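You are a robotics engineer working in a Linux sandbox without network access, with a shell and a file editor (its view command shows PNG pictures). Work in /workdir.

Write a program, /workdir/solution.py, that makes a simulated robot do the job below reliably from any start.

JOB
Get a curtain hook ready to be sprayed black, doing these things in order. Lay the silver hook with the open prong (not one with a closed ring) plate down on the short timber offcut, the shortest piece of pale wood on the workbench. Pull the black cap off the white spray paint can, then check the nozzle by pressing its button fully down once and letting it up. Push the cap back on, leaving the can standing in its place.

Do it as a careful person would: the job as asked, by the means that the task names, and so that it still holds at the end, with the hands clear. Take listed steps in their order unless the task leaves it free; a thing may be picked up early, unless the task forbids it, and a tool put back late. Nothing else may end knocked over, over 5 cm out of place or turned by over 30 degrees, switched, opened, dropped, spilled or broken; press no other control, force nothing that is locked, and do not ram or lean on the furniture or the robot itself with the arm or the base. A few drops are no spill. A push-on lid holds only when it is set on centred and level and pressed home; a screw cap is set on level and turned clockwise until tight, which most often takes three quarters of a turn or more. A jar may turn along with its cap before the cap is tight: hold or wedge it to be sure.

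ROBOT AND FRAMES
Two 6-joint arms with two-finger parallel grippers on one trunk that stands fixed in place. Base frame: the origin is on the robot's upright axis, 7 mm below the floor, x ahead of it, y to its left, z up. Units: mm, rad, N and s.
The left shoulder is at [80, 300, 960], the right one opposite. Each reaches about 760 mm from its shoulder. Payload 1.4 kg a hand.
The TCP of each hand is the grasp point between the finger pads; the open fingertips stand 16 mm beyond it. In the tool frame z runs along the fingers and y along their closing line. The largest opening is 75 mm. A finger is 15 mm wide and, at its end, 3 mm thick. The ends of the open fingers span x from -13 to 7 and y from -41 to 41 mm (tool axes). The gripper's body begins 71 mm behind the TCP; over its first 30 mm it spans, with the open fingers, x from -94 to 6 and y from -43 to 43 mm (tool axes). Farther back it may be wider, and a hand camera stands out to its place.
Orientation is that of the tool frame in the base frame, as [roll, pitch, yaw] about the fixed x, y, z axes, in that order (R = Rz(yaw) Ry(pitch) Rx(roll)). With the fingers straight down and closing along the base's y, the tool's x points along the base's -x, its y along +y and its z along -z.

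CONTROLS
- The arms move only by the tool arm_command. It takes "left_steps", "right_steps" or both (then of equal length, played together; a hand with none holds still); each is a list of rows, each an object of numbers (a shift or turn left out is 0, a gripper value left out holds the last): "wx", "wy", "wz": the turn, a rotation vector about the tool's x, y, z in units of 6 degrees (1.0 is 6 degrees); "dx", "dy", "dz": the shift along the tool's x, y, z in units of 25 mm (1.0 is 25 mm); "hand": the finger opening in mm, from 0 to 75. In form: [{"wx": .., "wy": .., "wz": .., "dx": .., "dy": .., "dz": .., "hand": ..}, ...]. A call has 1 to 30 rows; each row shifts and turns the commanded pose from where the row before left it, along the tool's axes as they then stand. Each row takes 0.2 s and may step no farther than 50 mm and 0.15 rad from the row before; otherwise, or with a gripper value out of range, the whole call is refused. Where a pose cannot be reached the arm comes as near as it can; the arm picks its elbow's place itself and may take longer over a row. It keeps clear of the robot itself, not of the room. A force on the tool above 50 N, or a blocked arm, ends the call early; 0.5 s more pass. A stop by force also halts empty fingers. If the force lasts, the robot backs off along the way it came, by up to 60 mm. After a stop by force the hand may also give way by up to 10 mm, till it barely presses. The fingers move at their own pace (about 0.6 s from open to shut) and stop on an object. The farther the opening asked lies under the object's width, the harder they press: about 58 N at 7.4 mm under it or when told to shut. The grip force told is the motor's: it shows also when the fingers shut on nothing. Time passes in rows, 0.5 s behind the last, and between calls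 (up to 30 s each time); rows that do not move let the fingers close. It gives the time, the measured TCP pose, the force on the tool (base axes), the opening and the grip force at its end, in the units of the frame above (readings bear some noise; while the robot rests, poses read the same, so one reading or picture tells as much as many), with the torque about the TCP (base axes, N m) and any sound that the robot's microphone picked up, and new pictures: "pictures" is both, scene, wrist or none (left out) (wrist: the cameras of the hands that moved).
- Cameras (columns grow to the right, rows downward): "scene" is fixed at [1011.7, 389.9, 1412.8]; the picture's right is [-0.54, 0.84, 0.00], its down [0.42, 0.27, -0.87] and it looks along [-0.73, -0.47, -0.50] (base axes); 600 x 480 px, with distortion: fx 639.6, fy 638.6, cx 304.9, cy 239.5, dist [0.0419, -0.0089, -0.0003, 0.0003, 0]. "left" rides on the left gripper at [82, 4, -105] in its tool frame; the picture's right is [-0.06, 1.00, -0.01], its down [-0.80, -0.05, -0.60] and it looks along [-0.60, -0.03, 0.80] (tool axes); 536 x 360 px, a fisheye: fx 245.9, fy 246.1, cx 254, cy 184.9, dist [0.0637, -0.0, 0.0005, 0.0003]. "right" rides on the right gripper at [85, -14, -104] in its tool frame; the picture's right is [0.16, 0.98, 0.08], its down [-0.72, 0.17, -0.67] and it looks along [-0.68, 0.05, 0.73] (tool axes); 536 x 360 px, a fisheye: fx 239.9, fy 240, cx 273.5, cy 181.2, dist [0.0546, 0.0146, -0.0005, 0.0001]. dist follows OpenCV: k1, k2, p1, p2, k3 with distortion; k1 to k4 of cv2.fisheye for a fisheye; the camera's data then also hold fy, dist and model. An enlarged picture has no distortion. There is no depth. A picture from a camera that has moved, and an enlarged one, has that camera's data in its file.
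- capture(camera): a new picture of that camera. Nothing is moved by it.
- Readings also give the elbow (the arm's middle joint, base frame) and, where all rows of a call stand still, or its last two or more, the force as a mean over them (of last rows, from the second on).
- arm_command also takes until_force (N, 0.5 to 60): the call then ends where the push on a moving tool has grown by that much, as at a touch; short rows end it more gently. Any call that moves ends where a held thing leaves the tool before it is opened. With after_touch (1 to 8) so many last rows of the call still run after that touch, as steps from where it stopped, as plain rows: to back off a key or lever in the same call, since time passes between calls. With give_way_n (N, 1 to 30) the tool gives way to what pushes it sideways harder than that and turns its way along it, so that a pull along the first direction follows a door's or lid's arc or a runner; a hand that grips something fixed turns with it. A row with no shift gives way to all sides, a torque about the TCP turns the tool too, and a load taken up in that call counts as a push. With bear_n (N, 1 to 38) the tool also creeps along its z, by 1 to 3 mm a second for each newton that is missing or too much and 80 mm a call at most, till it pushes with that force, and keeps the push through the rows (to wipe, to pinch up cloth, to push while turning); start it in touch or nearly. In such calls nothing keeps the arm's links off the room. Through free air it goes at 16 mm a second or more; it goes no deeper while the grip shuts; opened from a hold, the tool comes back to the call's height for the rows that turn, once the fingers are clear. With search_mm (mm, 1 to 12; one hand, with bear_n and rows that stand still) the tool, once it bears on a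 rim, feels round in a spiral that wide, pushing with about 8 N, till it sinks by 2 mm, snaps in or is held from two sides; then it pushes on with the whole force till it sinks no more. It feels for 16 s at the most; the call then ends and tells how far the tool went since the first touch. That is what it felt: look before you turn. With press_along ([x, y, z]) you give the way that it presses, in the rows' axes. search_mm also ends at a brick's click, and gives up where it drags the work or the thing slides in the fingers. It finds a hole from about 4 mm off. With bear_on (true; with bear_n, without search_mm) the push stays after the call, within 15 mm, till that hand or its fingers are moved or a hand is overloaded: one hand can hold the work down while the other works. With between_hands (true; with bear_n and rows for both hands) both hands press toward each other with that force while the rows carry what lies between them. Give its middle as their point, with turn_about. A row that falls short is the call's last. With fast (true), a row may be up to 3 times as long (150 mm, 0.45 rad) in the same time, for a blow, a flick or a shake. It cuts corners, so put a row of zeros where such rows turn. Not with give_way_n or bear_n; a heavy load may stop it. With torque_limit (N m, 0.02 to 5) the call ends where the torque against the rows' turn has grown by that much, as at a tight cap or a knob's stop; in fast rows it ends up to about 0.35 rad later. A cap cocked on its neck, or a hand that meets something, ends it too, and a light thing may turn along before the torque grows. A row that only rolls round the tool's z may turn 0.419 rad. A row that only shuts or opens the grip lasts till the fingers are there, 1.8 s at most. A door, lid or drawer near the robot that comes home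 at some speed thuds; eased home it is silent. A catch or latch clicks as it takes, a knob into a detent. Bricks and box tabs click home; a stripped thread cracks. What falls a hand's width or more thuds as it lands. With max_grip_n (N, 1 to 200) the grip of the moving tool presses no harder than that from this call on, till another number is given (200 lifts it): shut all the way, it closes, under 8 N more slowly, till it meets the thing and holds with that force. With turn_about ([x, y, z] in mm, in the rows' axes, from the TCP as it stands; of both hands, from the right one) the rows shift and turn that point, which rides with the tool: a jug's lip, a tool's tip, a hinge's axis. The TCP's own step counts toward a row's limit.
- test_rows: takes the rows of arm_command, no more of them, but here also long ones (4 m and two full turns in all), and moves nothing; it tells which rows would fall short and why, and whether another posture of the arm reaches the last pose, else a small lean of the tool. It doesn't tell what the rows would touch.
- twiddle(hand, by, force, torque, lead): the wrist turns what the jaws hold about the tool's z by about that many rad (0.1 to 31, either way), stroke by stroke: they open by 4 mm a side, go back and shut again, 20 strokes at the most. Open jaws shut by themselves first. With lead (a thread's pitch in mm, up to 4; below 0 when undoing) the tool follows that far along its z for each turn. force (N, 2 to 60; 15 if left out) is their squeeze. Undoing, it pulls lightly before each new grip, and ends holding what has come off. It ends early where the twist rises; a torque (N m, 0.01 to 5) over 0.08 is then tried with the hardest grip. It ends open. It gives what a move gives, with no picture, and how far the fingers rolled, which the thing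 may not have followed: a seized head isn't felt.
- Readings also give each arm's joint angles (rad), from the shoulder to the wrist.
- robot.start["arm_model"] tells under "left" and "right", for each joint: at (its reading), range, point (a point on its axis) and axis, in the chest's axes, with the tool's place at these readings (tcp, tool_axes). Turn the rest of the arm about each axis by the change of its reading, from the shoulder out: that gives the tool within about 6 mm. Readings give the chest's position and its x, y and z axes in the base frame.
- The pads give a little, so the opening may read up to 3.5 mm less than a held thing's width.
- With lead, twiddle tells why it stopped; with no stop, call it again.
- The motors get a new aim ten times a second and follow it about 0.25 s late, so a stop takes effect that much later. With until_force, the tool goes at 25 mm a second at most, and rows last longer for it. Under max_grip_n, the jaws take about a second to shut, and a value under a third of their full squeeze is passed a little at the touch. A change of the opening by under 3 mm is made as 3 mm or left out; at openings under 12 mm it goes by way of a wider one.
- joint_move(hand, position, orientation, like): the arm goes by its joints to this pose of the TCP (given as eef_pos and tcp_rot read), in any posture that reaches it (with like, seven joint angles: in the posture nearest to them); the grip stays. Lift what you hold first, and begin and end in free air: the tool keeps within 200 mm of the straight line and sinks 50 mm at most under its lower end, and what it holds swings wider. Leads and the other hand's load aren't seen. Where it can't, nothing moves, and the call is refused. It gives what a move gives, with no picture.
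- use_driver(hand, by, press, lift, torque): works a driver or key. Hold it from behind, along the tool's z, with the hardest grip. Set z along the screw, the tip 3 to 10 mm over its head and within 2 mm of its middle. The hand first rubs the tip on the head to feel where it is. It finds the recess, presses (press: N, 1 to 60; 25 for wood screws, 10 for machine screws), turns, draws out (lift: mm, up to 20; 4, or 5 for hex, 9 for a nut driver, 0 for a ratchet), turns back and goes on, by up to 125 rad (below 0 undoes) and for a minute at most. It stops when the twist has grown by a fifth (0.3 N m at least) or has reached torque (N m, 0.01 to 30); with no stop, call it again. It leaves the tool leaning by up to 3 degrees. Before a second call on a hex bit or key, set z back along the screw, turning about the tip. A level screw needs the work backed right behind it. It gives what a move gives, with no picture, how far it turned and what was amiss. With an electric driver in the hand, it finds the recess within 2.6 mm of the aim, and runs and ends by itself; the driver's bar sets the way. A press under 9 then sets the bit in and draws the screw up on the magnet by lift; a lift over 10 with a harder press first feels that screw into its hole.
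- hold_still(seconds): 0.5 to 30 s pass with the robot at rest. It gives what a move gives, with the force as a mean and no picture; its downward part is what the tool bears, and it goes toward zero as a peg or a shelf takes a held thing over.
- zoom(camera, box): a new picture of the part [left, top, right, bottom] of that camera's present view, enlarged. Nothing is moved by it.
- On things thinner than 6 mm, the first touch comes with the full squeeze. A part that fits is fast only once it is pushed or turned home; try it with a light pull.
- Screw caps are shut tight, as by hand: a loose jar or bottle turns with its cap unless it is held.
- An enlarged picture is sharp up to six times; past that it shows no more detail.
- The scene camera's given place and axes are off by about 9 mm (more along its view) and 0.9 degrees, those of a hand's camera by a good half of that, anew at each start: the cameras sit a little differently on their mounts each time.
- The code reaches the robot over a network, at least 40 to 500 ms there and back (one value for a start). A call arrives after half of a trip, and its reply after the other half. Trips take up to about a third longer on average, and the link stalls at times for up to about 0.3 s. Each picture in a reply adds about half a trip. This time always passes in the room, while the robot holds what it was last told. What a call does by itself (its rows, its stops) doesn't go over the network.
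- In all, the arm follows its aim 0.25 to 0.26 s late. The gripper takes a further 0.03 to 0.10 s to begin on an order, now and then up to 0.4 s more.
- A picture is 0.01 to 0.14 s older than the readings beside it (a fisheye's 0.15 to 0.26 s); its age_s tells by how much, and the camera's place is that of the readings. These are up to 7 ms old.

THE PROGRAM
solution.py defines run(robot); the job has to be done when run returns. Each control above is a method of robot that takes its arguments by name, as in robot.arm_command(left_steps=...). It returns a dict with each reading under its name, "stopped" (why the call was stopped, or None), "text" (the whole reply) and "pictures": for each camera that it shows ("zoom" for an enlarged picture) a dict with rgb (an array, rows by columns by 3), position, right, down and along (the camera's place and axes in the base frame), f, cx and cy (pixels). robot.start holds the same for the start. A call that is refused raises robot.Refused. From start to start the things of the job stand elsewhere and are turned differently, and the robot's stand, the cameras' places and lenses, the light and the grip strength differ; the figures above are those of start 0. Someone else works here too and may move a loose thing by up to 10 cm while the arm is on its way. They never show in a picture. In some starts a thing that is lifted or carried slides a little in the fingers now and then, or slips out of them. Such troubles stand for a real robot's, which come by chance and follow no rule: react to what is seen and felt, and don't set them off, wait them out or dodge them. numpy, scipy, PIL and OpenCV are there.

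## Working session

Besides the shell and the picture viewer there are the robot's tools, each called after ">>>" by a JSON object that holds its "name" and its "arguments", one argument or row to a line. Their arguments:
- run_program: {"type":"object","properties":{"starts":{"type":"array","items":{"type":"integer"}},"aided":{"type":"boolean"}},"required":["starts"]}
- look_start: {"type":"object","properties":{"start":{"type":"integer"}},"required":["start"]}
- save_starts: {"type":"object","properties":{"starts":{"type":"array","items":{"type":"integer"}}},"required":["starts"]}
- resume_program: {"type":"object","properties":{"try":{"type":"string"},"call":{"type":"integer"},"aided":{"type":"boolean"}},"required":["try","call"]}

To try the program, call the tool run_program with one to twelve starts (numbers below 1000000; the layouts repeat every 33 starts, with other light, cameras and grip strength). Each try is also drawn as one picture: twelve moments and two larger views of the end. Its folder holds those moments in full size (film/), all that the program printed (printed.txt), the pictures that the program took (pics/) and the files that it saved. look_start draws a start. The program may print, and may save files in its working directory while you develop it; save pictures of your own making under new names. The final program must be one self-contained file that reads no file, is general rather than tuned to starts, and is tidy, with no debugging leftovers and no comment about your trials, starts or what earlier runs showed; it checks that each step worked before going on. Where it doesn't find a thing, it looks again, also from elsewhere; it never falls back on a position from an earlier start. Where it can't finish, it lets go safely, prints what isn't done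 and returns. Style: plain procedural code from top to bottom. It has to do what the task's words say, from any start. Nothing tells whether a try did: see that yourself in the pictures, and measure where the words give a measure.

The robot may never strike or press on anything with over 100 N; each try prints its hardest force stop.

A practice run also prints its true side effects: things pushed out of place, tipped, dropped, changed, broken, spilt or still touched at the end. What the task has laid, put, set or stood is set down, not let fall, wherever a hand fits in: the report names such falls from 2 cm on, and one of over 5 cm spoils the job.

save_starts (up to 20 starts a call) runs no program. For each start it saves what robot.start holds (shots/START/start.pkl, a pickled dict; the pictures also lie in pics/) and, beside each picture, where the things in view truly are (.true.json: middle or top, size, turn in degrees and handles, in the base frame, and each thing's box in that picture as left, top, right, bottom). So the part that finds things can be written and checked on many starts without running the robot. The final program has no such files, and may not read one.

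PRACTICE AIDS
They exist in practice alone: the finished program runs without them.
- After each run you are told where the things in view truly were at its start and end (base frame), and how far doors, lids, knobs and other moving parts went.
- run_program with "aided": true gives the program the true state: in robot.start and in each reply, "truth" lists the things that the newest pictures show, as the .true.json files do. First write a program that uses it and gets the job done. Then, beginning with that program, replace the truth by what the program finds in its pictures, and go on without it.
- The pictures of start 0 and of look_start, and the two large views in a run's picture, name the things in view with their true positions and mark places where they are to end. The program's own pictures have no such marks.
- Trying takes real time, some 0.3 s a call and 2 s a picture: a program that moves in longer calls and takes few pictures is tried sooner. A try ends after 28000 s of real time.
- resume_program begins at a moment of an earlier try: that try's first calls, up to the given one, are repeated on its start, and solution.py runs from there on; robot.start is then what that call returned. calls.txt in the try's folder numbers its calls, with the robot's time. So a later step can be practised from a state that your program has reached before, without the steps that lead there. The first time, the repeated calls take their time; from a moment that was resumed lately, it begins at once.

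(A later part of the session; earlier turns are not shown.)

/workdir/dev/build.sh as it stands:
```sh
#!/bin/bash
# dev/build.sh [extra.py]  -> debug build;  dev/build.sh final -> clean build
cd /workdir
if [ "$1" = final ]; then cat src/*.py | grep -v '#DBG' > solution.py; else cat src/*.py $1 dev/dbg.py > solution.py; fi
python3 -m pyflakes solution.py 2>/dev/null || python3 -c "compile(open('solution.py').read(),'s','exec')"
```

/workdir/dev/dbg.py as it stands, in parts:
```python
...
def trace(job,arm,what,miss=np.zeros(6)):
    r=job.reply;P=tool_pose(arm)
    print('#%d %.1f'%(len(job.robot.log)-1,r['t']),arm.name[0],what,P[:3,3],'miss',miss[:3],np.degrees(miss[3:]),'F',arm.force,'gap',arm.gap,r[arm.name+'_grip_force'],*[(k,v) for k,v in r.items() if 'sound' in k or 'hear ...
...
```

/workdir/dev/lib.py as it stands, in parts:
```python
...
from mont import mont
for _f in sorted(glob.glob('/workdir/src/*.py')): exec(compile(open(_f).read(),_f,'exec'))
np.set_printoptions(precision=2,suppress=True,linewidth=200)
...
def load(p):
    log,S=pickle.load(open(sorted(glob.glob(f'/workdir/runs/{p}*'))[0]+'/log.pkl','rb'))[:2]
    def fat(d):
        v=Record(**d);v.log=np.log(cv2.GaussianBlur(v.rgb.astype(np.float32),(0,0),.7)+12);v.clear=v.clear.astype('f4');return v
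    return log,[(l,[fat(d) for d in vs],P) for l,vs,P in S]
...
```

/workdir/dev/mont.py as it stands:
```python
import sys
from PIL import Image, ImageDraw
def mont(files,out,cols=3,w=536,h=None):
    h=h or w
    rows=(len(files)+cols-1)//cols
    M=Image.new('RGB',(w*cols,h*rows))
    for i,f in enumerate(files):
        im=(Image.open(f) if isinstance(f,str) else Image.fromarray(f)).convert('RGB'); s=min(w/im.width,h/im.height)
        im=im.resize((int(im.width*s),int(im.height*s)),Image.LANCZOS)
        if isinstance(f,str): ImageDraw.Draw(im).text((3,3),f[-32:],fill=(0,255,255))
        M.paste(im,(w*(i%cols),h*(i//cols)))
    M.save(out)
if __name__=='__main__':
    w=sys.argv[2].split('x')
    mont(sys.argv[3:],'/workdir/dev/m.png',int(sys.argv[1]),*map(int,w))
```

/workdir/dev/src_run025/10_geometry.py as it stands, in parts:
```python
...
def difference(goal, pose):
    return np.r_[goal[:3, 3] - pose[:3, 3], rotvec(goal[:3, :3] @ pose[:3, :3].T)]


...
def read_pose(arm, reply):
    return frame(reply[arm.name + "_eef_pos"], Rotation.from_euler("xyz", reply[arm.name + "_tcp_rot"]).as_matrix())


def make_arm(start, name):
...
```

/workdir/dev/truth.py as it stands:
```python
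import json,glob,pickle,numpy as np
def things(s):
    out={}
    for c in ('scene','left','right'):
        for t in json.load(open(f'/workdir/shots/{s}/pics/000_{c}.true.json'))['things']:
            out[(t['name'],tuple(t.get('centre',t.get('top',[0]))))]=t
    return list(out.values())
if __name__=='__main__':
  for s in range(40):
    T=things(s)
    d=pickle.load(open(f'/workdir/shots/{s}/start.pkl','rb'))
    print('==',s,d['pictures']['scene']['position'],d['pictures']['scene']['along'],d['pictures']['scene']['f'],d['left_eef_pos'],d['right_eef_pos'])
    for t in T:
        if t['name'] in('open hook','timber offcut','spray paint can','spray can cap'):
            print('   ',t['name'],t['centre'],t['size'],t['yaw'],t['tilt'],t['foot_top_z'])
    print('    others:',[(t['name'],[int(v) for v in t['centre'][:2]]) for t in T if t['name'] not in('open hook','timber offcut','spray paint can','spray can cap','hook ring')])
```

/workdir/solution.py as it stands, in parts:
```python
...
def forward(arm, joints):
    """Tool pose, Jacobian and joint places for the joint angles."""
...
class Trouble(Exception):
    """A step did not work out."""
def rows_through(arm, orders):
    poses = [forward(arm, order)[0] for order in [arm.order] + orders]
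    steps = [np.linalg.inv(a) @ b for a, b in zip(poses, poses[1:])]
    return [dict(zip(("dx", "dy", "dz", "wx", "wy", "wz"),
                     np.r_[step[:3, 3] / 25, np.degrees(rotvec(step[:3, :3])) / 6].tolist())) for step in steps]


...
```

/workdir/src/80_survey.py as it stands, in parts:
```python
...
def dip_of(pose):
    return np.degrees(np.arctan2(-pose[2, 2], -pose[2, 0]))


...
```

>>> {"name": "run_program", "arguments": {
  "starts": [38,43,44,46,47,50,51,54],
  "aided": true
}}

```text
start 38: the program ran to its end; ended at 444 s after 211 calls; force stops 0; side effects: none; picture: runs/028_start38/film.png
truly, at the start (base frame, mm): open hook middle [491.0, 208.0, 831.0], turned 7.0 degrees; timber offcut middle [525.0, -12.0, 827.0], turned 166.0 degrees; spray paint can middle [543.0, -188.0, 898.0], turned 113.0 degrees; glue bottle middle [605.0, 299.0, 896.0], turned 143.0 degrees; spray can cap middle [543.0, -188.0, 991.0], turned 113.0 degrees; long driver bit middle [710.0, -335.0, 856.0], turned -115.0 degrees; pilot bit middle [727.0, -299.0, 866.0], turned -115.0 degrees; wood screw middle [648.0, -87.0, 811.0], turned -21.0 degrees; bit block middle [727.0, -299.0, 825.0], turned -115.0 degrees; ring hook middle [708.0, 134.0, 818.0], turned -126.0 degrees; drill battery middle [706.0, -490.0, 838.0], turned -94.0 degrees; drill battery middle [730.0, -151.0, 838.0], turned -91.0 degrees; hook ring middle [726.0, 121.0, 814.0], turned to -7.0 degrees (shut -7.0, open 187.0); blue cordless drill middle [741.0, -152.0, 975.0], turned -91.0 degrees; blue drill direction switch middle [756.0, -157.0, 1006.0], slid to 5.0 (shut -5.0, open 5.0); blue drill lamp switch middle [773.0, -145.0, 889.0], slid to 0.0 (shut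 0.0, open 13.0)
truly, at the end (base frame, mm): open hook middle [491.0, -4.0, 869.0], turned -15.0 degrees; timber offcut middle [525.0, -12.0, 827.0], turned 166.0 degrees; spray paint can middle [543.0, -188.0, 898.0], turned 113.0 degrees; spray can cap middle [543.0, -188.0, 991.0], turned 151.0 degrees; glue bottle middle [605.0, 299.0, 896.0], turned 143.0 degrees; blue cordless drill middle [741.0, -152.0, 975.0], turned -91.0 degrees; blue drill speed switch middle [749.0, -152.0, 1084.0], slid to 0.0 (shut 0.0, open 13.0); wood screw middle [648.0, -87.0, 811.0], turned -21.0 degrees; blue drill direction switch middle [756.0, -157.0, 1006.0], slid to 5.0 (shut -5.0, open 5.0)
truly, parts that move: hook ring turns from -7 (shut) to 187 (open) degrees: -7 at the start, -7 to -7 on the way, -7 at the end; blue drill direction switch slides from -5 (shut) to 5 (open) mm: 5 at the start, 5 to 5 on the way, 5 at the end; blue drill lamp switch slides from 0 (shut) to 13 (open) mm: 0 at the start, 0 to 0 on the way, 0 at the end; blue drill trigger slides from 0 (shut) to 9 (open) mm: -0 at the start, -0 to -0 on the way, -0 at the end; blue drill speed switch slides from 0 (shut) to 13 (open) mm: 0 at the start, 0 to 0 on the way, 0 at the end; blue drill clutch collar turns from 0 (shut) to 300 (open) degrees: 120 at the start, 120 to 120 on the way, 120 at the end; hook ring turns from -7 (shut) to 187 (open) degrees: -7 at the start, -7 to -7 on the way, -7 at the end; hook ring turns from -7 (shut) to 187 (open) degrees: -7 at the start, -7 to -7 on the way, -7 at the end
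popped at 13.5 pop most 17
pressed 3.9 at 24 of 35
snapped at 21 of 36
The hook lies on the offcut; the can is tested and capped again.
cpu 49 calls 212

start 43: the program ran to its end; ended at 464 s after 197 calls; force stops 0; side effects: none; picture: runs/028_start43/film.png
truly, at the start (base frame, mm): open hook middle [396.0, 292.0, 819.0], turned -138.0 degrees; timber offcut middle [477.0, 151.0, 815.0], turned -69.0 degrees; spray paint can middle [431.0, -124.0, 885.0], turned 101.0 degrees; glue bottle middle [519.0, 412.0, 883.0], turned 113.0 degrees; spray can cap middle [431.0, -124.0, 979.0], turned 101.0 degrees; ring hook middle [632.0, 235.0, 806.0], turned -73.0 degrees; hook ring middle [654.0, 242.0, 802.0], turned to -7.0 degrees (shut -7.0, open 187.0); wood screw middle [593.0, 93.0, 799.0], turned 19.0 degrees; ring hook middle [650.0, 139.0, 806.0], turned -92.0 degrees; long driver bit middle [713.0, -221.0, 843.0], turned -78.0 degrees; hook ring middle [672.0, 138.0, 802.0], turned to -7.0 degrees (shut -7.0, open 187.0); pilot bit middle [704.0, -182.0, 853.0], turned -78.0 degrees; bit block middle [704.0, -182.0, 813.0], turned -78.0 degrees; wood screw middle [634.0, 48.0, 799.0], turned 142.0 degrees; ring hook middle [749.0, 256.0, 806.0], turned -64.0 degrees; hook ring middle [769.0, 266.0, 802.0], turned to -7.0 degrees (shut -7.0, open 187.0)
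truly, at the end (base frame, mm): open hook middle [478.0, 152.0, 857.0], turned 111.0 degrees; timber offcut middle [477.0, 151.0, 815.0], turned -69.0 degrees; spray paint can middle [431.0, -125.0, 885.0], turned 101.0 degrees; spray can cap middle [431.0, -125.0, 979.0], turned 161.0 degrees; glue bottle middle [519.0, 412.0, 883.0], turned 113.0 degrees; ring hook middle [632.0, 235.0, 806.0], turned -73.0 degrees; wood screw middle [593.0, 93.0, 799.0], turned 19.0 degrees; blue drill speed switch middle [713.0, -45.0, 1072.0], slid to 0.0 (shut 0.0, open 13.0); blue cordless drill middle [706.0, -46.0, 963.0], turned -81.0 degrees; hook ring middle [654.0, 242.0, 802.0], turned to -7.0 degrees (shut -7.0, open 187.0); blue drill direction switch middle [721.0, -49.0, 993.0], slid to 5.0 (shut -5.0, open 5.0); ring hook middle [650.0, 139.0, 806.0], turned -92.0 degrees; hook ring middle [672.0, 138.0, 802.0], turned to -7.0 degrees (shut -7.0, open 187.0); pilot bit middle [704.0, -182.0, 853.0], turned -78.0 degrees; wood screw middle [634.0, 48.0, 799.0], turned 142.0 degrees; blue drill trigger middle [742.0, -41.0, 971.0], slid to -0.0 (shut 0.0, open 9.0)
truly, parts that move: hook ring turns from -7 (shut) to 187 (open) degrees: -7 at the start, -7 to -7 on the way, -7 at the end; hook ring turns from -7 (shut) to 187 (open) degrees: -7 at the start, -7 to -7 on the way, -7 at the end; hook ring turns from -7 (shut) to 187 (open) degrees: -7 at the start, -7 to -7 on the way, -7 at the end; blue drill direction switch slides from -5 (shut) to 5 (open) mm: 5 at the start, 5 to 5 on the way, 5 at the end; blue drill speed switch slides from 0 (shut) to 13 (open) mm: 0 at the start, 0 to 0 on the way, 0 at the end; hook ring turns from -7 (shut) to 187 (open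) degrees: -7 at the start, -7 to -7 on the way, -7 at the end; blue drill trigger slides from 0 (shut) to 9 (open) mm: -0 at the start, -0 to -0 on the way, -0 at the end; blue drill clutch collar turns from 0 (shut) to 300 (open) degrees: 120 at the start, 120 to 120 on the way, 120 at the end
popped at 7.5 pop most 20
pressed 4.0 at 28 of 42
snapped at 9 of 38
The hook lies on the offcut; the can is tested and capped again.
cpu 50 calls 198

start 44: the program ran to its end; ended at 481 s after 204 calls; force stops 0; side effects: none; picture: runs/028_start44/film.png
truly, at the start (base frame, mm): open hook middle [419.0, 262.0, 827.0], turned -153.0 degrees; timber offcut middle [457.0, 53.0, 823.0], turned -6.0 degrees; spray paint can middle [491.0, -81.0, 893.0], turned -90.0 degrees; glue bottle middle [439.0, 486.0, 891.0], turned -28.0 degrees; long driver bit middle [621.0, -243.0, 851.0], turned -115.0 degrees; ring hook middle [641.0, 272.0, 814.0], turned -83.0 degrees; pilot bit middle [638.0, -207.0, 861.0], turned -115.0 degrees; spray can cap middle [491.0, -81.0, 987.0], turned -90.0 degrees; bit block middle [638.0, -207.0, 821.0], turned -115.0 degrees; hook ring middle [663.0, 275.0, 810.0], turned to -7.0 degrees (shut -7.0, open 187.0); ring hook middle [652.0, 188.0, 814.0], turned -154.0 degrees; hook ring middle [662.0, 168.0, 810.0], turned to -7.0 degrees (shut -7.0, open 187.0); drill battery middle [717.0, -342.0, 834.0], turned -108.0 degrees; wood screw middle [649.0, 106.0, 807.0], turned 21.0 degrees; ring hook middle [751.0, 296.0, 814.0], turned -58.0 degrees; wood screw middle [692.0, 93.0, 807.0], turned 154.0 degrees
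truly, at the end (base frame, mm): open hook middle [422.0, 58.0, 865.0], turned 174.0 degrees; timber offcut middle [457.0, 53.0, 823.0], turned -6.0 degrees; spray paint can middle [490.0, -82.0, 893.0], turned -90.0 degrees; spray can cap middle [490.0, -82.0, 987.0], turned -73.0 degrees; long driver bit middle [621.0, -243.0, 851.0], turned -115.0 degrees; pilot bit middle [638.0, -207.0, 861.0], turned -115.0 degrees; glue bottle middle [439.0, 486.0, 891.0], turned -28.0 degrees; bit block middle [638.0, -207.0, 821.0], turned -115.0 degrees; ring hook middle [652.0, 188.0, 814.0], turned -154.0 degrees; ring hook middle [641.0, 272.0, 814.0], turned -83.0 degrees; wood screw middle [649.0, 106.0, 807.0], turned 21.0 degrees; hook ring middle [662.0, 168.0, 810.0], turned to -7.0 degrees (shut -7.0, open 187.0); blue drill speed switch middle [725.0, -7.0, 1080.0], slid to 0.0 (shut 0.0, open 13.0); blue cordless drill middle [718.0, -9.0, 971.0], turned -79.0 degrees; hook ring middle [663.0, 275.0, 810.0], turned to -7.0 degrees (shut -7.0, open 187.0); blue drill direction switch middle [733.0, -11.0, 1001.0], slid to 5.0 (shut -5.0, open 5.0)
truly, parts that move: hook ring turns from -7 (shut) to 187 (open) degrees: -7 at the start, -7 to -7 on the way, -7 at the end; hook ring turns from -7 (shut) to 187 (open) degrees: -7 at the start, -7 to -7 on the way, -7 at the end; hook ring turns from -7 (shut) to 187 (open) degrees: -7 at the start, -7 to -7 on the way, -7 at the end; blue drill speed switch slides from 0 (shut) to 13 (open) mm: 0 at the start, 0 to 0 on the way, 0 at the end; blue drill direction switch slides from -5 (shut) to 5 (open) mm: 5 at the start, 5 to 5 on the way, 5 at the end; blue drill trigger slides from 0 (shut) to 9 (open) mm: -0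 at the start, -0 to -0 on the way, -0 at the end; hook ring turns from -7 (shut) to 187 (open) degrees: -7 at the start, -7 to -7 on the way, -7 at the end; hook ring turns from -7 (shut) to 187 (open) degrees: -7 at the start, -7 to -7 on the way, -7 at the end
popped at 6.0 pop most 20
pressed 3.9 at 32 of 38
snapped at 12 of 36
The hook lies on the offcut; the can is tested and capped again.
cpu 50 calls 205

start 46: the program ran to its end; ended at 426 s after 210 calls; force stops 0; side effects: none; picture: runs/028_start46/film.png
truly, at the start (base frame, mm): open hook middle [451.0, 330.0, 826.0], turned -94.0 degrees; timber offcut middle [448.0, 151.0, 821.0], turned 171.0 degrees; spray paint can middle [477.0, -168.0, 892.0], turned -44.0 degrees; spray can cap middle [477.0, -168.0, 985.0], turned -44.0 degrees; glue bottle middle [476.0, 499.0, 890.0], turned 52.0 degrees; ring hook middle [646.0, 268.0, 813.0], turned -30.0 degrees; hook ring middle [657.0, 287.0, 808.0], turned to -7.0 degrees (shut -7.0, open 187.0); drill battery middle [700.0, -340.0, 832.0], turned -23.0 degrees; ring hook middle [675.0, 177.0, 813.0], turned -106.0 degrees; wood screw middle [639.0, 112.0, 806.0], turned 64.0 degrees; hook ring middle [697.0, 171.0, 808.0], turned to -7.0 degrees (shut -7.0, open 187.0); wood screw middle [708.0, 112.0, 806.0], turned 156.0 degrees; pilot bit middle [729.0, -147.0, 860.0], turned -68.0 degrees; long driver bit middle [744.0, -184.0, 850.0], turned -68.0 degrees; bit block middle [729.0, -147.0, 819.0], turned -68.0 degrees; ring hook middle [765.0, 274.0, 813.0], turned -139.0 degrees
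truly, at the end (base frame, mm): open hook middle [449.0, 150.0, 864.0], turned 171.0 degrees; timber offcut middle [448.0, 151.0, 821.0], turned 171.0 degrees; spray paint can middle [478.0, -168.0, 892.0], turned -44.0 degrees; spray can cap middle [478.0, -168.0, 985.0], turned 15.0 degrees; glue bottle middle [476.0, 499.0, 890.0], turned 52.0 degrees; ring hook middle [646.0, 268.0, 813.0], turned -30.0 degrees; hook ring middle [657.0, 287.0, 808.0], turned to -7.0 degrees (shut -7.0, open 187.0); wood screw middle [639.0, 112.0, 806.0], turned 64.0 degrees; ring hook middle [675.0, 177.0, 813.0], turned -106.0 degrees; blue cordless drill middle [731.0, -9.0, 969.0], turned -80.0 degrees
truly, parts that move: hook ring turns from -7 (shut) to 187 (open) degrees: -7 at the start, -7 to -7 on the way, -7 at the end; hook ring turns from -7 (shut) to 187 (open) degrees: -7 at the start, -7 to -7 on the way, -7 at the end; hook ring turns from -7 (shut) to 187 (open) degrees: -7 at the start, -7 to -7 on the way, -7 at the end; blue drill speed switch slides from 0 (shut) to 13 (open) mm: 0 at the start, 0 to 0 on the way, 0 at the end; blue drill direction switch slides from -5 (shut) to 5 (open) mm: 5 at the start, 5 to 5 on the way, 5 at the end; blue drill trigger slides from 0 (shut) to 9 (open) mm: -0 at the start, -0 to -0 on the way, -0 at the end; hook ring turns from -7 (shut) to 187 (open) degrees: -7 at the start, -7 to -7 on the way, -7 at the end; hook ring turns from -7 (shut) to 187 (open) degrees: -7 at the start, -7 to -7 on the way, -7 at the end
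popped at 13.5 pop most 19
pressed 3.5 at 28 of 42
snapped at 6 of 42
The hook lies on the offcut; the can is tested and capped again.
cpu 49 calls 211

start 47: the program ran to its end; ended at 469 s after 217 calls; force stops 0; side effects: none; picture: runs/028_start47/film.png
truly, at the start (base frame, mm): open hook middle [553.0, 155.0, 822.0], turned 125.0 degrees; timber offcut middle [443.0, 30.0, 817.0], turned -154.0 degrees; spray paint can middle [533.0, -161.0, 888.0], turned -39.0 degrees; glue bottle middle [479.0, 355.0, 886.0], turned 17.0 degrees; spray can cap middle [533.0, -161.0, 981.0], turned -39.0 degrees; pilot bit middle [620.0, -252.0, 856.0], turned -121.0 degrees; bit block middle [620.0, -252.0, 815.0], turned -121.0 degrees; drill battery middle [691.0, -395.0, 828.0], turned -95.0 degrees; drill battery middle [703.0, -108.0, 828.0], turned -83.0 degrees; wood screw middle [633.0, -29.0, 802.0], turned 14.0 degrees; ring hook middle [644.0, 170.0, 809.0], turned -27.0 degrees; hook ring middle [654.0, 190.0, 804.0], turned to -7.0 degrees (shut -7.0, open 187.0); blue cordless drill middle [714.0, -107.0, 965.0], turned -83.0 degrees; blue drill direction switch middle [729.0, -110.0, 996.0], slid to 5.0 (shut -5.0, open 5.0); blue drill trigger middle [750.0, -103.0, 973.0], slid to -0.0 (shut 0.0, open 9.0); blue drill speed switch middle [722.0, -106.0, 1074.0], slid to 0.0 (shut 0.0, open 13.0)
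truly, at the end (base frame, mm): open hook middle [442.0, 29.0, 860.0], turned -153.0 degrees; timber offcut middle [443.0, 30.0, 817.0], turned -154.0 degrees; spray paint can middle [533.0, -161.0, 888.0], turned -39.0 degrees; spray can cap middle [533.0, -161.0, 981.0], turned -18.0 degrees; glue bottle middle [479.0, 355.0, 886.0], turned 17.0 degrees; long driver bit middle [599.0, -286.0, 846.0], turned -121.0 degrees; pilot bit middle [620.0, -252.0, 856.0], turned -121.0 degrees; bit block middle [620.0, -252.0, 815.0], turned -121.0 degrees; blue drill speed switch middle [722.0, -106.0, 1074.0], slid to 0.0 (shut 0.0, open 13.0); blue cordless drill middle [714.0, -107.0, 965.0], turned -83.0 degrees; ring hook middle [644.0, 170.0, 809.0], turned -27.0 degrees; hook ring middle [654.0, 190.0, 804.0], turned to -7.0 degrees (shut -7.0, open 187.0); wood screw middle [633.0, -29.0, 802.0], turned 14.0 degrees; ring hook middle [657.0, 72.0, 809.0], turned -63.0 degrees; hook ring middle [677.0, 82.0, 804.0], turned to -7.0 degrees (shut -7.0, open 187.0)
truly, parts that move: hook ring turns from -7 (shut) to 187 (open) degrees: -7 at the start, -7 to -7 on the way, -7 at the end; blue drill direction switch slides from -5 (shut) to 5 (open) mm: 5 at the start, 5 to 5 on the way, 5 at the end; blue drill trigger slides from 0 (shut) to 9 (open) mm: -0 at the start, -0 to -0 on the way, -0 at the end; blue drill speed switch slides from 0 (shut) to 13 (open) mm: 0 at the start, 0 to 0 on the way, 0 at the end; hook ring turns from -7 (shut) to 187 (open) degrees: -7 at the start, -7 to -7 on the way, -7 at the end; hook ring turns from -7 (shut) to 187 (open) degrees: -7 at the start, -7 to -7 on the way, -7 at the end; blue drill clutch collar turns from 0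 (shut) to 300 (open) degrees: 120 at the start, 120 to 120 on the way, 120 at the end; hook ring turns from -7 (shut) to 187 (open) degrees: -7 at the start, -7 to -7 on the way, -7 at the end
popped at 6.0 pop most 18
pressed 3.7 at 28 of 34
snapped at 18 of 32
The hook lies on the offcut; the can is tested and capped again.
cpu 47 calls 218

start 50: the program ran to its end; ended at 472 s after 217 calls; force stops 0; side effects: none; picture: runs/028_start50/film.png
truly, at the start (base frame, mm): open hook middle [532.0, 280.0, 816.0], turned 6.0 degrees; timber offcut middle [468.0, 4.0, 812.0], turned -180.0 degrees; spray paint can middle [454.0, -130.0, 883.0], turned -141.0 degrees; spray can cap middle [454.0, -130.0, 976.0], turned -141.0 degrees; ring hook middle [639.0, 253.0, 803.0], turned -77.0 degrees; hook ring middle [660.0, 258.0, 799.0], turned to -7.0 degrees (shut -7.0, open 187.0); ring hook middle [662.0, 161.0, 803.0], turned -78.0 degrees; wood screw middle [594.0, 73.0, 796.0], turned 24.0 degrees; pilot bit middle [680.0, -175.0, 851.0], turned -65.0 degrees; long driver bit middle [697.0, -211.0, 841.0], turned -65.0 degrees; bit block middle [680.0, -175.0, 810.0], turned -65.0 degrees; hook ring middle [684.0, 166.0, 799.0], turned to -7.0 degrees (shut -7.0, open 187.0); ring hook middle [754.0, 283.0, 803.0], turned -40.0 degrees; drill battery middle [760.0, -315.0, 823.0], turned -122.0 degrees; wood screw middle [695.0, 77.0, 796.0], turned 155.0 degrees; ring hook middle [752.0, 175.0, 803.0], turned -70.0 degrees
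truly, at the end (base frame, mm): open hook middle [469.0, 3.0, 854.0], turned 0.0 degrees; timber offcut middle [468.0, 4.0, 812.0], turned -180.0 degrees; spray paint can middle [454.0, -130.0, 883.0], turned -142.0 degrees; spray can cap middle [454.0, -130.0, 976.0], turned -120.0 degrees; wood screw middle [594.0, 73.0, 796.0], turned 24.0 degrees; ring hook middle [639.0, 253.0, 803.0], turned -77.0 degrees; pilot bit middle [680.0, -175.0, 851.0], turned -65.0 degrees; ring hook middle [662.0, 161.0, 803.0], turned -78.0 degrees; blue drill speed switch middle [729.0, -22.0, 1069.0], slid to 0.0 (shut 0.0, open 13.0); blue cordless drill middle [721.0, -24.0, 960.0], turned -79.0 degrees; hook ring middle [660.0, 258.0, 799.0], turned to -7.0 degrees (shut -7.0, open 187.0); bit block middle [680.0, -175.0, 810.0], turned -65.0 degrees; long driver bit middle [697.0, -211.0, 841.0], turned -65.0 degrees; hook ring middle [684.0, 166.0, 799.0], turned to -7.0 degrees (shut -7.0, open 187.0); blue drill direction switch middle [736.0, -26.0, 991.0], slid to 5.0 (shut -5.0, open 5.0)
truly, parts that move: hook ring turns from -7 (shut) to 187 (open) degrees: -7 at the start, -7 to -7 on the way, -7 at the end; hook ring turns from -7 (shut) to 187 (open) degrees: -7 at the start, -7 to -7 on the way, -7 at the end; hook ring turns from -7 (shut) to 187 (open) degrees: -7 at the start, -7 to -7 on the way, -7 at the end; blue drill direction switch slides from -5 (shut) to 5 (open) mm: 5 at the start, 5 to 5 on the way, 5 at the end; blue drill speed switch slides from 0 (shut) to 13 (open) mm: 0 at the start, 0 to 0 on the way, 0 at the end; hook ring turns from -7 (shut) to 187 (open) degrees: -7 at the start, -7 to -7 on the way, -7 at the end; blue drill trigger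 slides from 0 (shut) to 9 (open) mm: -0 at the start, -0 to -0 on the way, -0 at the end; hook ring turns from -7 (shut) to 187 (open) degrees: -7 at the start, -7 to -7 on the way, -7 at the end
popped at 12.0 pop most 21
pressed 3.9 at 32 of 42
snapped at 15 of 37
The hook lies on the offcut; the can is tested and capped again.
cpu 48 calls 218

start 51: the program ran to its end; ended at 596 s after 248 calls; force stops 0; side effects: none; picture: runs/028_start51/film.png
truly, at the start (base frame, mm): open hook middle [551.0, 229.0, 829.0], turned 3.0 degrees; timber offcut middle [533.0, 91.0, 825.0], turned -165.0 degrees; spray paint can middle [441.0, -105.0, 895.0], turned 84.0 degrees; glue bottle middle [561.0, -358.0, 893.0], turned -80.0 degrees; spray can cap middle [441.0, -105.0, 989.0], turned 84.0 degrees; ring hook middle [683.0, 250.0, 816.0], turned -84.0 degrees; hook ring middle [705.0, 252.0, 811.0], turned to -7.0 degrees (shut -7.0, open 187.0); pilot bit middle [734.0, -213.0, 863.0], turned -56.0 degrees; bit block middle [734.0, -213.0, 823.0], turned -56.0 degrees; ring hook middle [709.0, 146.0, 816.0], turned -156.0 degrees; long driver bit middle [757.0, -246.0, 853.0], turned -56.0 degrees; hook ring middle [718.0, 126.0, 811.0], turned to -7.0 degrees (shut -7.0, open 187.0); wood screw middle [697.0, 78.0, 809.0], turned 52.0 degrees; drill battery middle [788.0, -344.0, 835.0], turned -63.0 degrees; wood screw middle [759.0, 104.0, 809.0], turned 118.0 degrees; ring hook middle [817.0, 266.0, 816.0], turned -85.0 degrees
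truly, at the end (base frame, mm): open hook middle [535.0, 89.0, 867.0], turned 14.0 degrees; timber offcut middle [533.0, 91.0, 825.0], turned -165.0 degrees; spray paint can middle [441.0, -104.0, 895.0], turned 84.0 degrees; spray can cap middle [441.0, -104.0, 989.0], turned 86.0 degrees; glue bottle middle [561.0, -358.0, 893.0], turned -80.0 degrees; ring hook middle [683.0, 250.0, 816.0], turned -84.0 degrees; blue cordless drill middle [752.0, -33.0, 972.0], turned -84.0 degrees; blue drill speed switch middle [759.0, -32.0, 1081.0], slid to 0.0 (shut 0.0, open 13.0); hook ring middle [705.0, 252.0, 811.0], turned to -7.0 degrees (shut -7.0, open 187.0)
truly, parts that move: hook ring turns from -7 (shut) to 187 (open) degrees: -7 at the start, -7 to -7 on the way, -7 at the end; hook ring turns from -7 (shut) to 187 (open) degrees: -7 at the start, -7 to -7 on the way, -7 at the end; blue drill speed switch slides from 0 (shut) to 13 (open) mm: 0 at the start, 0 to 0 on the way, 0 at the end; blue drill direction switch slides from -5 (shut) to 5 (open) mm: 5 at the start, 5 to 5 on the way, 5 at the end; hook ring turns from -7 (shut) to 187 (open) degrees: -7 at the start, -7 to -7 on the way, -7 at the end; blue drill trigger slides from 0 (shut) to 9 (open) mm: -0 at the start, -0 to -0 on the way, -0 at the end; hook ring turns from -7 (shut) to 187 (open) degrees: -7 at the start, -7 to -7 on the way, -7 at the end; hook ring turns from -7 (shut) to 187 (open) degrees: -7 at the start, -7 to -7 on the way, -7 at the end
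Trouble: the hook is not where it should be.
popped at 4.5 pop most 19
pressed 3.9 at 28 of 42
snapped at 30 of 39
The hook lies on the offcut; the can is tested and capped again.
cpu 62 calls 249

start 54: the program ran to its end; ended at 458 s after 225 calls; force stops 0; side effects: none; picture: runs/028_start54/film.png
truly, at the start (base frame, mm): open hook middle [510.0, 352.0, 816.0], turned 165.0 degrees; timber offcut middle [512.0, 148.0, 812.0], turned -26.0 degrees; spray paint can middle [489.0, -118.0, 882.0], turned -136.0 degrees; spray can cap middle [489.0, -118.0, 976.0], turned -136.0 degrees; long driver bit middle [665.0, -179.0, 840.0], turned -125.0 degrees; pilot bit middle [688.0, -146.0, 850.0], turned -125.0 degrees; bit block middle [688.0, -146.0, 810.0], turned -125.0 degrees; two-by-four middle [656.0, 665.0, 812.0], turned -82.0 degrees; drill battery middle [840.0, -257.0, 822.0], turned -42.0 degrees
truly, at the end (base frame, mm): open hook middle [510.0, 149.0, 854.0], turned 154.0 degrees; timber offcut middle [512.0, 148.0, 812.0], turned -26.0 degrees; spray paint can middle [489.0, -118.0, 882.0], turned -136.0 degrees; spray can cap middle [489.0, -118.0, 976.0], turned -137.0 degrees; long driver bit middle [665.0, -179.0, 840.0], turned -125.0 degrees; pilot bit middle [688.0, -146.0, 850.0], turned -125.0 degrees; wood screw middle [652.0, 106.0, 796.0], turned 45.0 degrees; ring hook middle [689.0, 294.0, 803.0], turned -40.0 degrees; bit block middle [688.0, -146.0, 810.0], turned -125.0 degrees
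truly, parts that move: hook ring turns from -7 (shut) to 187 (open) degrees: -7 at the start, -7 to -7 on the way, -7 at the end; hook ring turns from -7 (shut) to 187 (open) degrees: -7 at the start, -7 to -7 on the way, -7 at the end; blue drill speed switch slides from 0 (shut) to 13 (open) mm: 0 at the start, 0 to 0 on the way, 0 at the end; blue drill direction switch slides from -5 (shut) to 5 (open) mm: 5 at the start, 5 to 5 on the way, 5 at the end; hook ring turns from -7 (shut) to 187 (open) degrees: -7 at the start, -7 to -7 on the way, -7 at the end; hook ring turns from -7 (shut) to 187 (open) degrees: -7 at the start, -7 to -7 on the way, -7 at the end; hook ring turns from -7 (shut) to 187 (open) degrees: -7 at the start, -7 to -7 on the way, -7 at the end; blue drill trigger slides from 0 (shut) to 9 (open) mm: -0 at the start, -0 to -0 on the way, -0 at the end
popped at 15.0 pop most 21
pressed 3.9 at 24 of 41
snapped at 30 of 39
The hook lies on the offcut; the can is tested and capped again.
cpu 50 calls 226
```

```bash
cd /workdir; cat > dev/t45.py <<'EOF'
from lib import *
import re
for run in sorted(glob.glob('/workdir/runs/02[68]_*')):
    L=[(int(m[1]),int(m[2])) for m in re.finditer(r'#(\d+) \S+ r push (\d+)',open(run+'/trace.txt').read())]
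    if len(L)<6: continue
    log=pickle.load(open(run+'/log.pkl','rb'))[0];s='';z0=log[L[0][0]][2]['right_eef_pos'][2];c0=None
    for i,f in L[1:]:
        r=log[i][2];c=[t for t in r['truth'] if t['name']=='spray can cap'][0];c0=c0 or c['centre'][2]
        s+=' %d:%.0fN/%.1f/%d'%(f,r['right_contact_force'][2],r['right_eef_pos'][2]-z0,c['centre'][2]-c0)
    print(run[-11:],r['right_grip_force'],s)
EOF
cd dev; python3 t45.py
```

```text
026_start33 57.4  6:8N/-0.7/0 9:9N/-1.7/0 12:10N/-2.7/0 15:11N/-4.1/0 18:16N/-4.6/0 21:17N/-5.4/0 24:22N/-8.0/0 27:24N/-11.3/-1 30:24N/-15.1/-1
026_start35 56.7  6:1N/-0.9/0 9:3N/-1.9/-1 12:6N/-3.3/-1 15:11N/-4.4/-1 18:13N/-5.9/-2
026_start36 54.7  6:6N/-1.0/0 9:4N/-1.6/0 12:11N/-2.4/0 15:12N/-4.1/0 18:14N/-5.3/-1
026_start48 59.1  6:6N/-0.8/0 9:7N/-1.3/0 12:9N/-2.2/0 15:14N/-3.1/0 18:14N/-4.0/0 21:19N/-5.2/0 24:20N/-7.5/0 27:22N/-9.4/0 30:24N/-13.5/-1
028_start38 56.1  6:2N/-0.5/0 9:3N/-1.8/0 12:11N/-2.5/0 15:11N/-4.1/0 18:14N/-5.4/0 21:18N/-6.7/-1
028_start47 56.0  6:4N/-0.9/0 9:6N/-1.3/0 12:9N/-2.7/-1 15:13N/-3.7/-1 18:13N/-5.3/-2
028_start51 55.2  6:7N/-0.7/0 9:5N/-1.4/0 12:11N/-2.2/0 15:13N/-3.0/0 18:16N/-3.8/0 21:16N/-4.6/0 24:21N/-7.0/0 27:21N/-10.7/0 30:23N/-13.1/-1
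028_start54 59.0  6:6N/-0.5/0 9:8N/-1.4/0 12:9N/-2.2/0 15:12N/-3.1/0 18:15N/-3.9/-1 21:19N/-4.7/-1 24:19N/-7.3/-1 27:24N/-8.7/-1 30:23N/-13.5/-1
```

```bash
cd /workdir/dev; cat > t46.py <<'EOF'
from lib import *
import re
for run in sys.argv[1:]:
    run='/workdir/runs/'+run
    L=[(int(m[1]),m[2]) for m in re.finditer(r'#(\d+) \S+ r (?:push|extra) (\d+)',open(run+'/trace.txt').read())]
    log=pickle.load(open(run+'/log.pkl','rb'))[0];a=make_arm(log[0][2],'right');P=read_pose(a,log[L[0][0]][2]);print(run,'dip %.0f'%dip_of(P))
    for i,f in L[4:]+[(L[-1][0]+1,'0')]:
        r=log[i][2];c=[t for t in r['truth'] if t['name']=='spray can cap'][0];d=difference(read_pose(a,r),P)
        print(f,d[:3].round(1),np.degrees(d[3:]).round(1),r['right_contact_force'],r['right_finger_gap'],c['centre'],c['tilt'],r.get('heard') or '')
EOF
python3 t46.py 026_start33 028_start54 027_start52
```

```text
/workdir/runs/026_start33 dip 55
15 [-2.7 -1.3 -4.1] [-0.3  0.9  0. ] [-2.3, -1.1, 10.6] 66.4 [549.0, -152.0, 991.0] 0 
18 [-2.8 -1.3 -4.6] [-0.3  0.8  0. ] [0.4, 0.5, 16.2] 66.4 [549.0, -151.0, 991.0] 1 
21 [-3.3 -1.2 -5.4] [-0.4  1.   0.1] [-2.4, -0.2, 17.4] 66.4 [549.0, -151.0, 991.0] 0 
24 [-4.1 -2.  -8. ] [-0.5  1.5 -0. ] [0.6, 1.5, 21.7] 66.4 [550.0, -151.0, 991.0] 0 
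27 [ -4.4  -2.  -11.3] [-0.7  2.1  0.1] [0.7, 1.1, 23.6] 66.4 [550.0, -151.0, 990.0] 0 
30 [ -4.   -2.2 -15.1] [-0.8  2.2  0. ] [-0.9, -0.6, 23.8] 66.4 [550.0, -151.0, 990.0] 0 snap
0 [ 0.4  0.3 -0.6] [ 0.3 -0.1  0.1] [0.1, 0.7, -0.7] 66.4 [550.0, -152.0, 990.0] 0 
/workdir/runs/028_start54 dip 60
15 [-2.  -0.9 -3.1] [-0.1  0.7 -0.1] [-1.7, -0.1, 12.3] 66.1 [489.0, -119.0, 977.0] 1 
18 [-2.3 -1.8 -3.9] [-0.2  0.9 -0.2] [0.4, 0.0, 15.2] 66.1 [489.0, -119.0, 976.0] 1 
21 [-2.7 -1.4 -4.7] [-0.3  1.1 -0.1] [1.2, 0.7, 19.0] 66.1 [489.0, -119.0, 976.0] 1 
24 [-3.9 -2.2 -7.3] [-0.6  1.4 -0.2] [-0.2, 0.2, 19.3] 66.1 [489.0, -119.0, 976.0] 1 
27 [-4.  -2.6 -8.7] [-0.7  1.7 -0.2] [1.9, 0.9, 24.2] 66.1 [489.0, -119.0, 976.0] 1 
30 [ -3.9  -1.9 -13.5] [-0.8  2.3 -0.1] [-1.5, 0.4, 22.6] 66.1 [489.0, -118.0, 976.0] 0 snap
0 [ 0.5  0.1 -0.7] [ 0.5  0.2 -0.3] [-1.3, 0.0, -0.9] 66.1 [489.0, -118.0, 976.0] 0 
/workdir/runs/027_start52 dip 57
15 [-2.4 -1.4 -2.9] [-0.2  0.8  0. ] [2.9, 1.8, 14.7] 65.5 [512.0, -98.0, 984.0] 0 
18 [-2.9 -1.7 -3.9] [-0.4  1.1 -0.1] [0.7, 0.7, 17.0] 65.5 [512.0, -98.0, 984.0] 0 
21 [-3.2 -1.8 -4.4] [-0.5  1.1 -0.1] [-2.4, -0.7, 17.9] 65.5 [512.0, -98.0, 984.0] 0 
24 [-3.8 -1.5 -5.3] [-0.5  1.4  0.1] [-1.9, -0.4, 18.5] 65.5 [513.0, -98.0, 984.0] 0 
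27 [-2.8 -2.1 -4.6] [-0.4  1.1  0.1] [-1.7, 0.3, 18.1] 65.5 [513.0, -98.0, 984.0] 0 
30 [ -4.9  -2.3 -13.2] [-0.9  2.4  0.1] [1.8, 1.5, 26.0] 65.5 [513.0, -98.0, 983.0] 0 
36 [ -4.7  -3.  -14.1] [-0.9  2.3  0. ] [-1.9, 0.1, 28.0] 65.5 [513.0, -98.0, 983.0] 0 
42 [ -5.1  -2.  -14. ] [-0.8  2.2 -0. ] [0.8, 0.6, 29.0] 65.5 [513.0, -98.0, 983.0] 0 
48 [ -4.7  -3.2 -14.1] [-0.7  2.3 -0.1] [-1.3, -0.9, 28.0] 65.5 [513.0, -98.0, 983.0] 0 
30 [ -4.7  -3.2 -14.1] [-0.7  2.3 -0.1] [-1.3, -0.9, 28.0] 65.5 [513.0, -98.0, 983.0] 0 
0 [ 0.   0.  -1.5] [ 0.4 -0.1 -0. ] [-2.1, -0.6, -1.3] 65.5 [513.0, -98.0, 983.0] 0 
```

```bash
cd /workdir; python3 - <<'EOF'
import glob,re
for i,f in enumerate(sorted(glob.glob('/workdir/src/*.py'))):
    s=open(f).read().strip('\n')+'\n'
    s=re.sub(r'\n{4,}','\n\n\n',s)
    if i==0: s=s.replace('\n\n\n','\n\n')
    open(f,'w').write(('\n\n' if i else '')+s)
EOF
dev/build.sh final; python3 -m pyflakes solution.py; python3 -m pycodestyle --max-line-length=125 solution.py | head; awk 'length>122{print NR": "length}' solution.py | tr '\n' ' '; wc solution.py
cat > dev/x_drop.py <<'EOF'


# practice only: let a carried thing go on the way, to exercise the recovery
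_send=send;_left={'hook':1,'cap':2}
def send(job,plans,gap=None,**k):
    arm,orders=plans[0];rng=np.random.default_rng(len(job.robot.log)+int(1000*abs(job.left.joints[0])))
    if arm.carrying and arm.held and _left.get(arm.held.name) and len(orders)>9 and rng.random()<(.5 if arm.held is job.hook else .2):
        n=rng.integers(5,len(orders)-2);_left[arm.held.name]-=1
        print('DROP',arm.held.name,'from %.0f'%((forward(arm,orders[n]+arm.offset)[0]@arm.hold)[2,3]-job.bench))
        rows=rows_through(arm,orders[:n+2]);rows[n-2]['hand']=75.
        job.robot.arm_command(**{arm.name+'_steps':rows});arm.order=orders[n+1]
        _send(job,[(arm,[arm.order]*6)],0)
        raise Trouble('dropped')
    return _send(job,plans,gap,**k)
ATTEMPTS=5
EOF
dev/build.sh dev/x_drop.py
```

```text
736: 128 909: 123 1287: 125 1421: 125  1665  9598 77345 solution.py
python3.13: No module named pyflakes
python3.13: No module named pycodestyle
```

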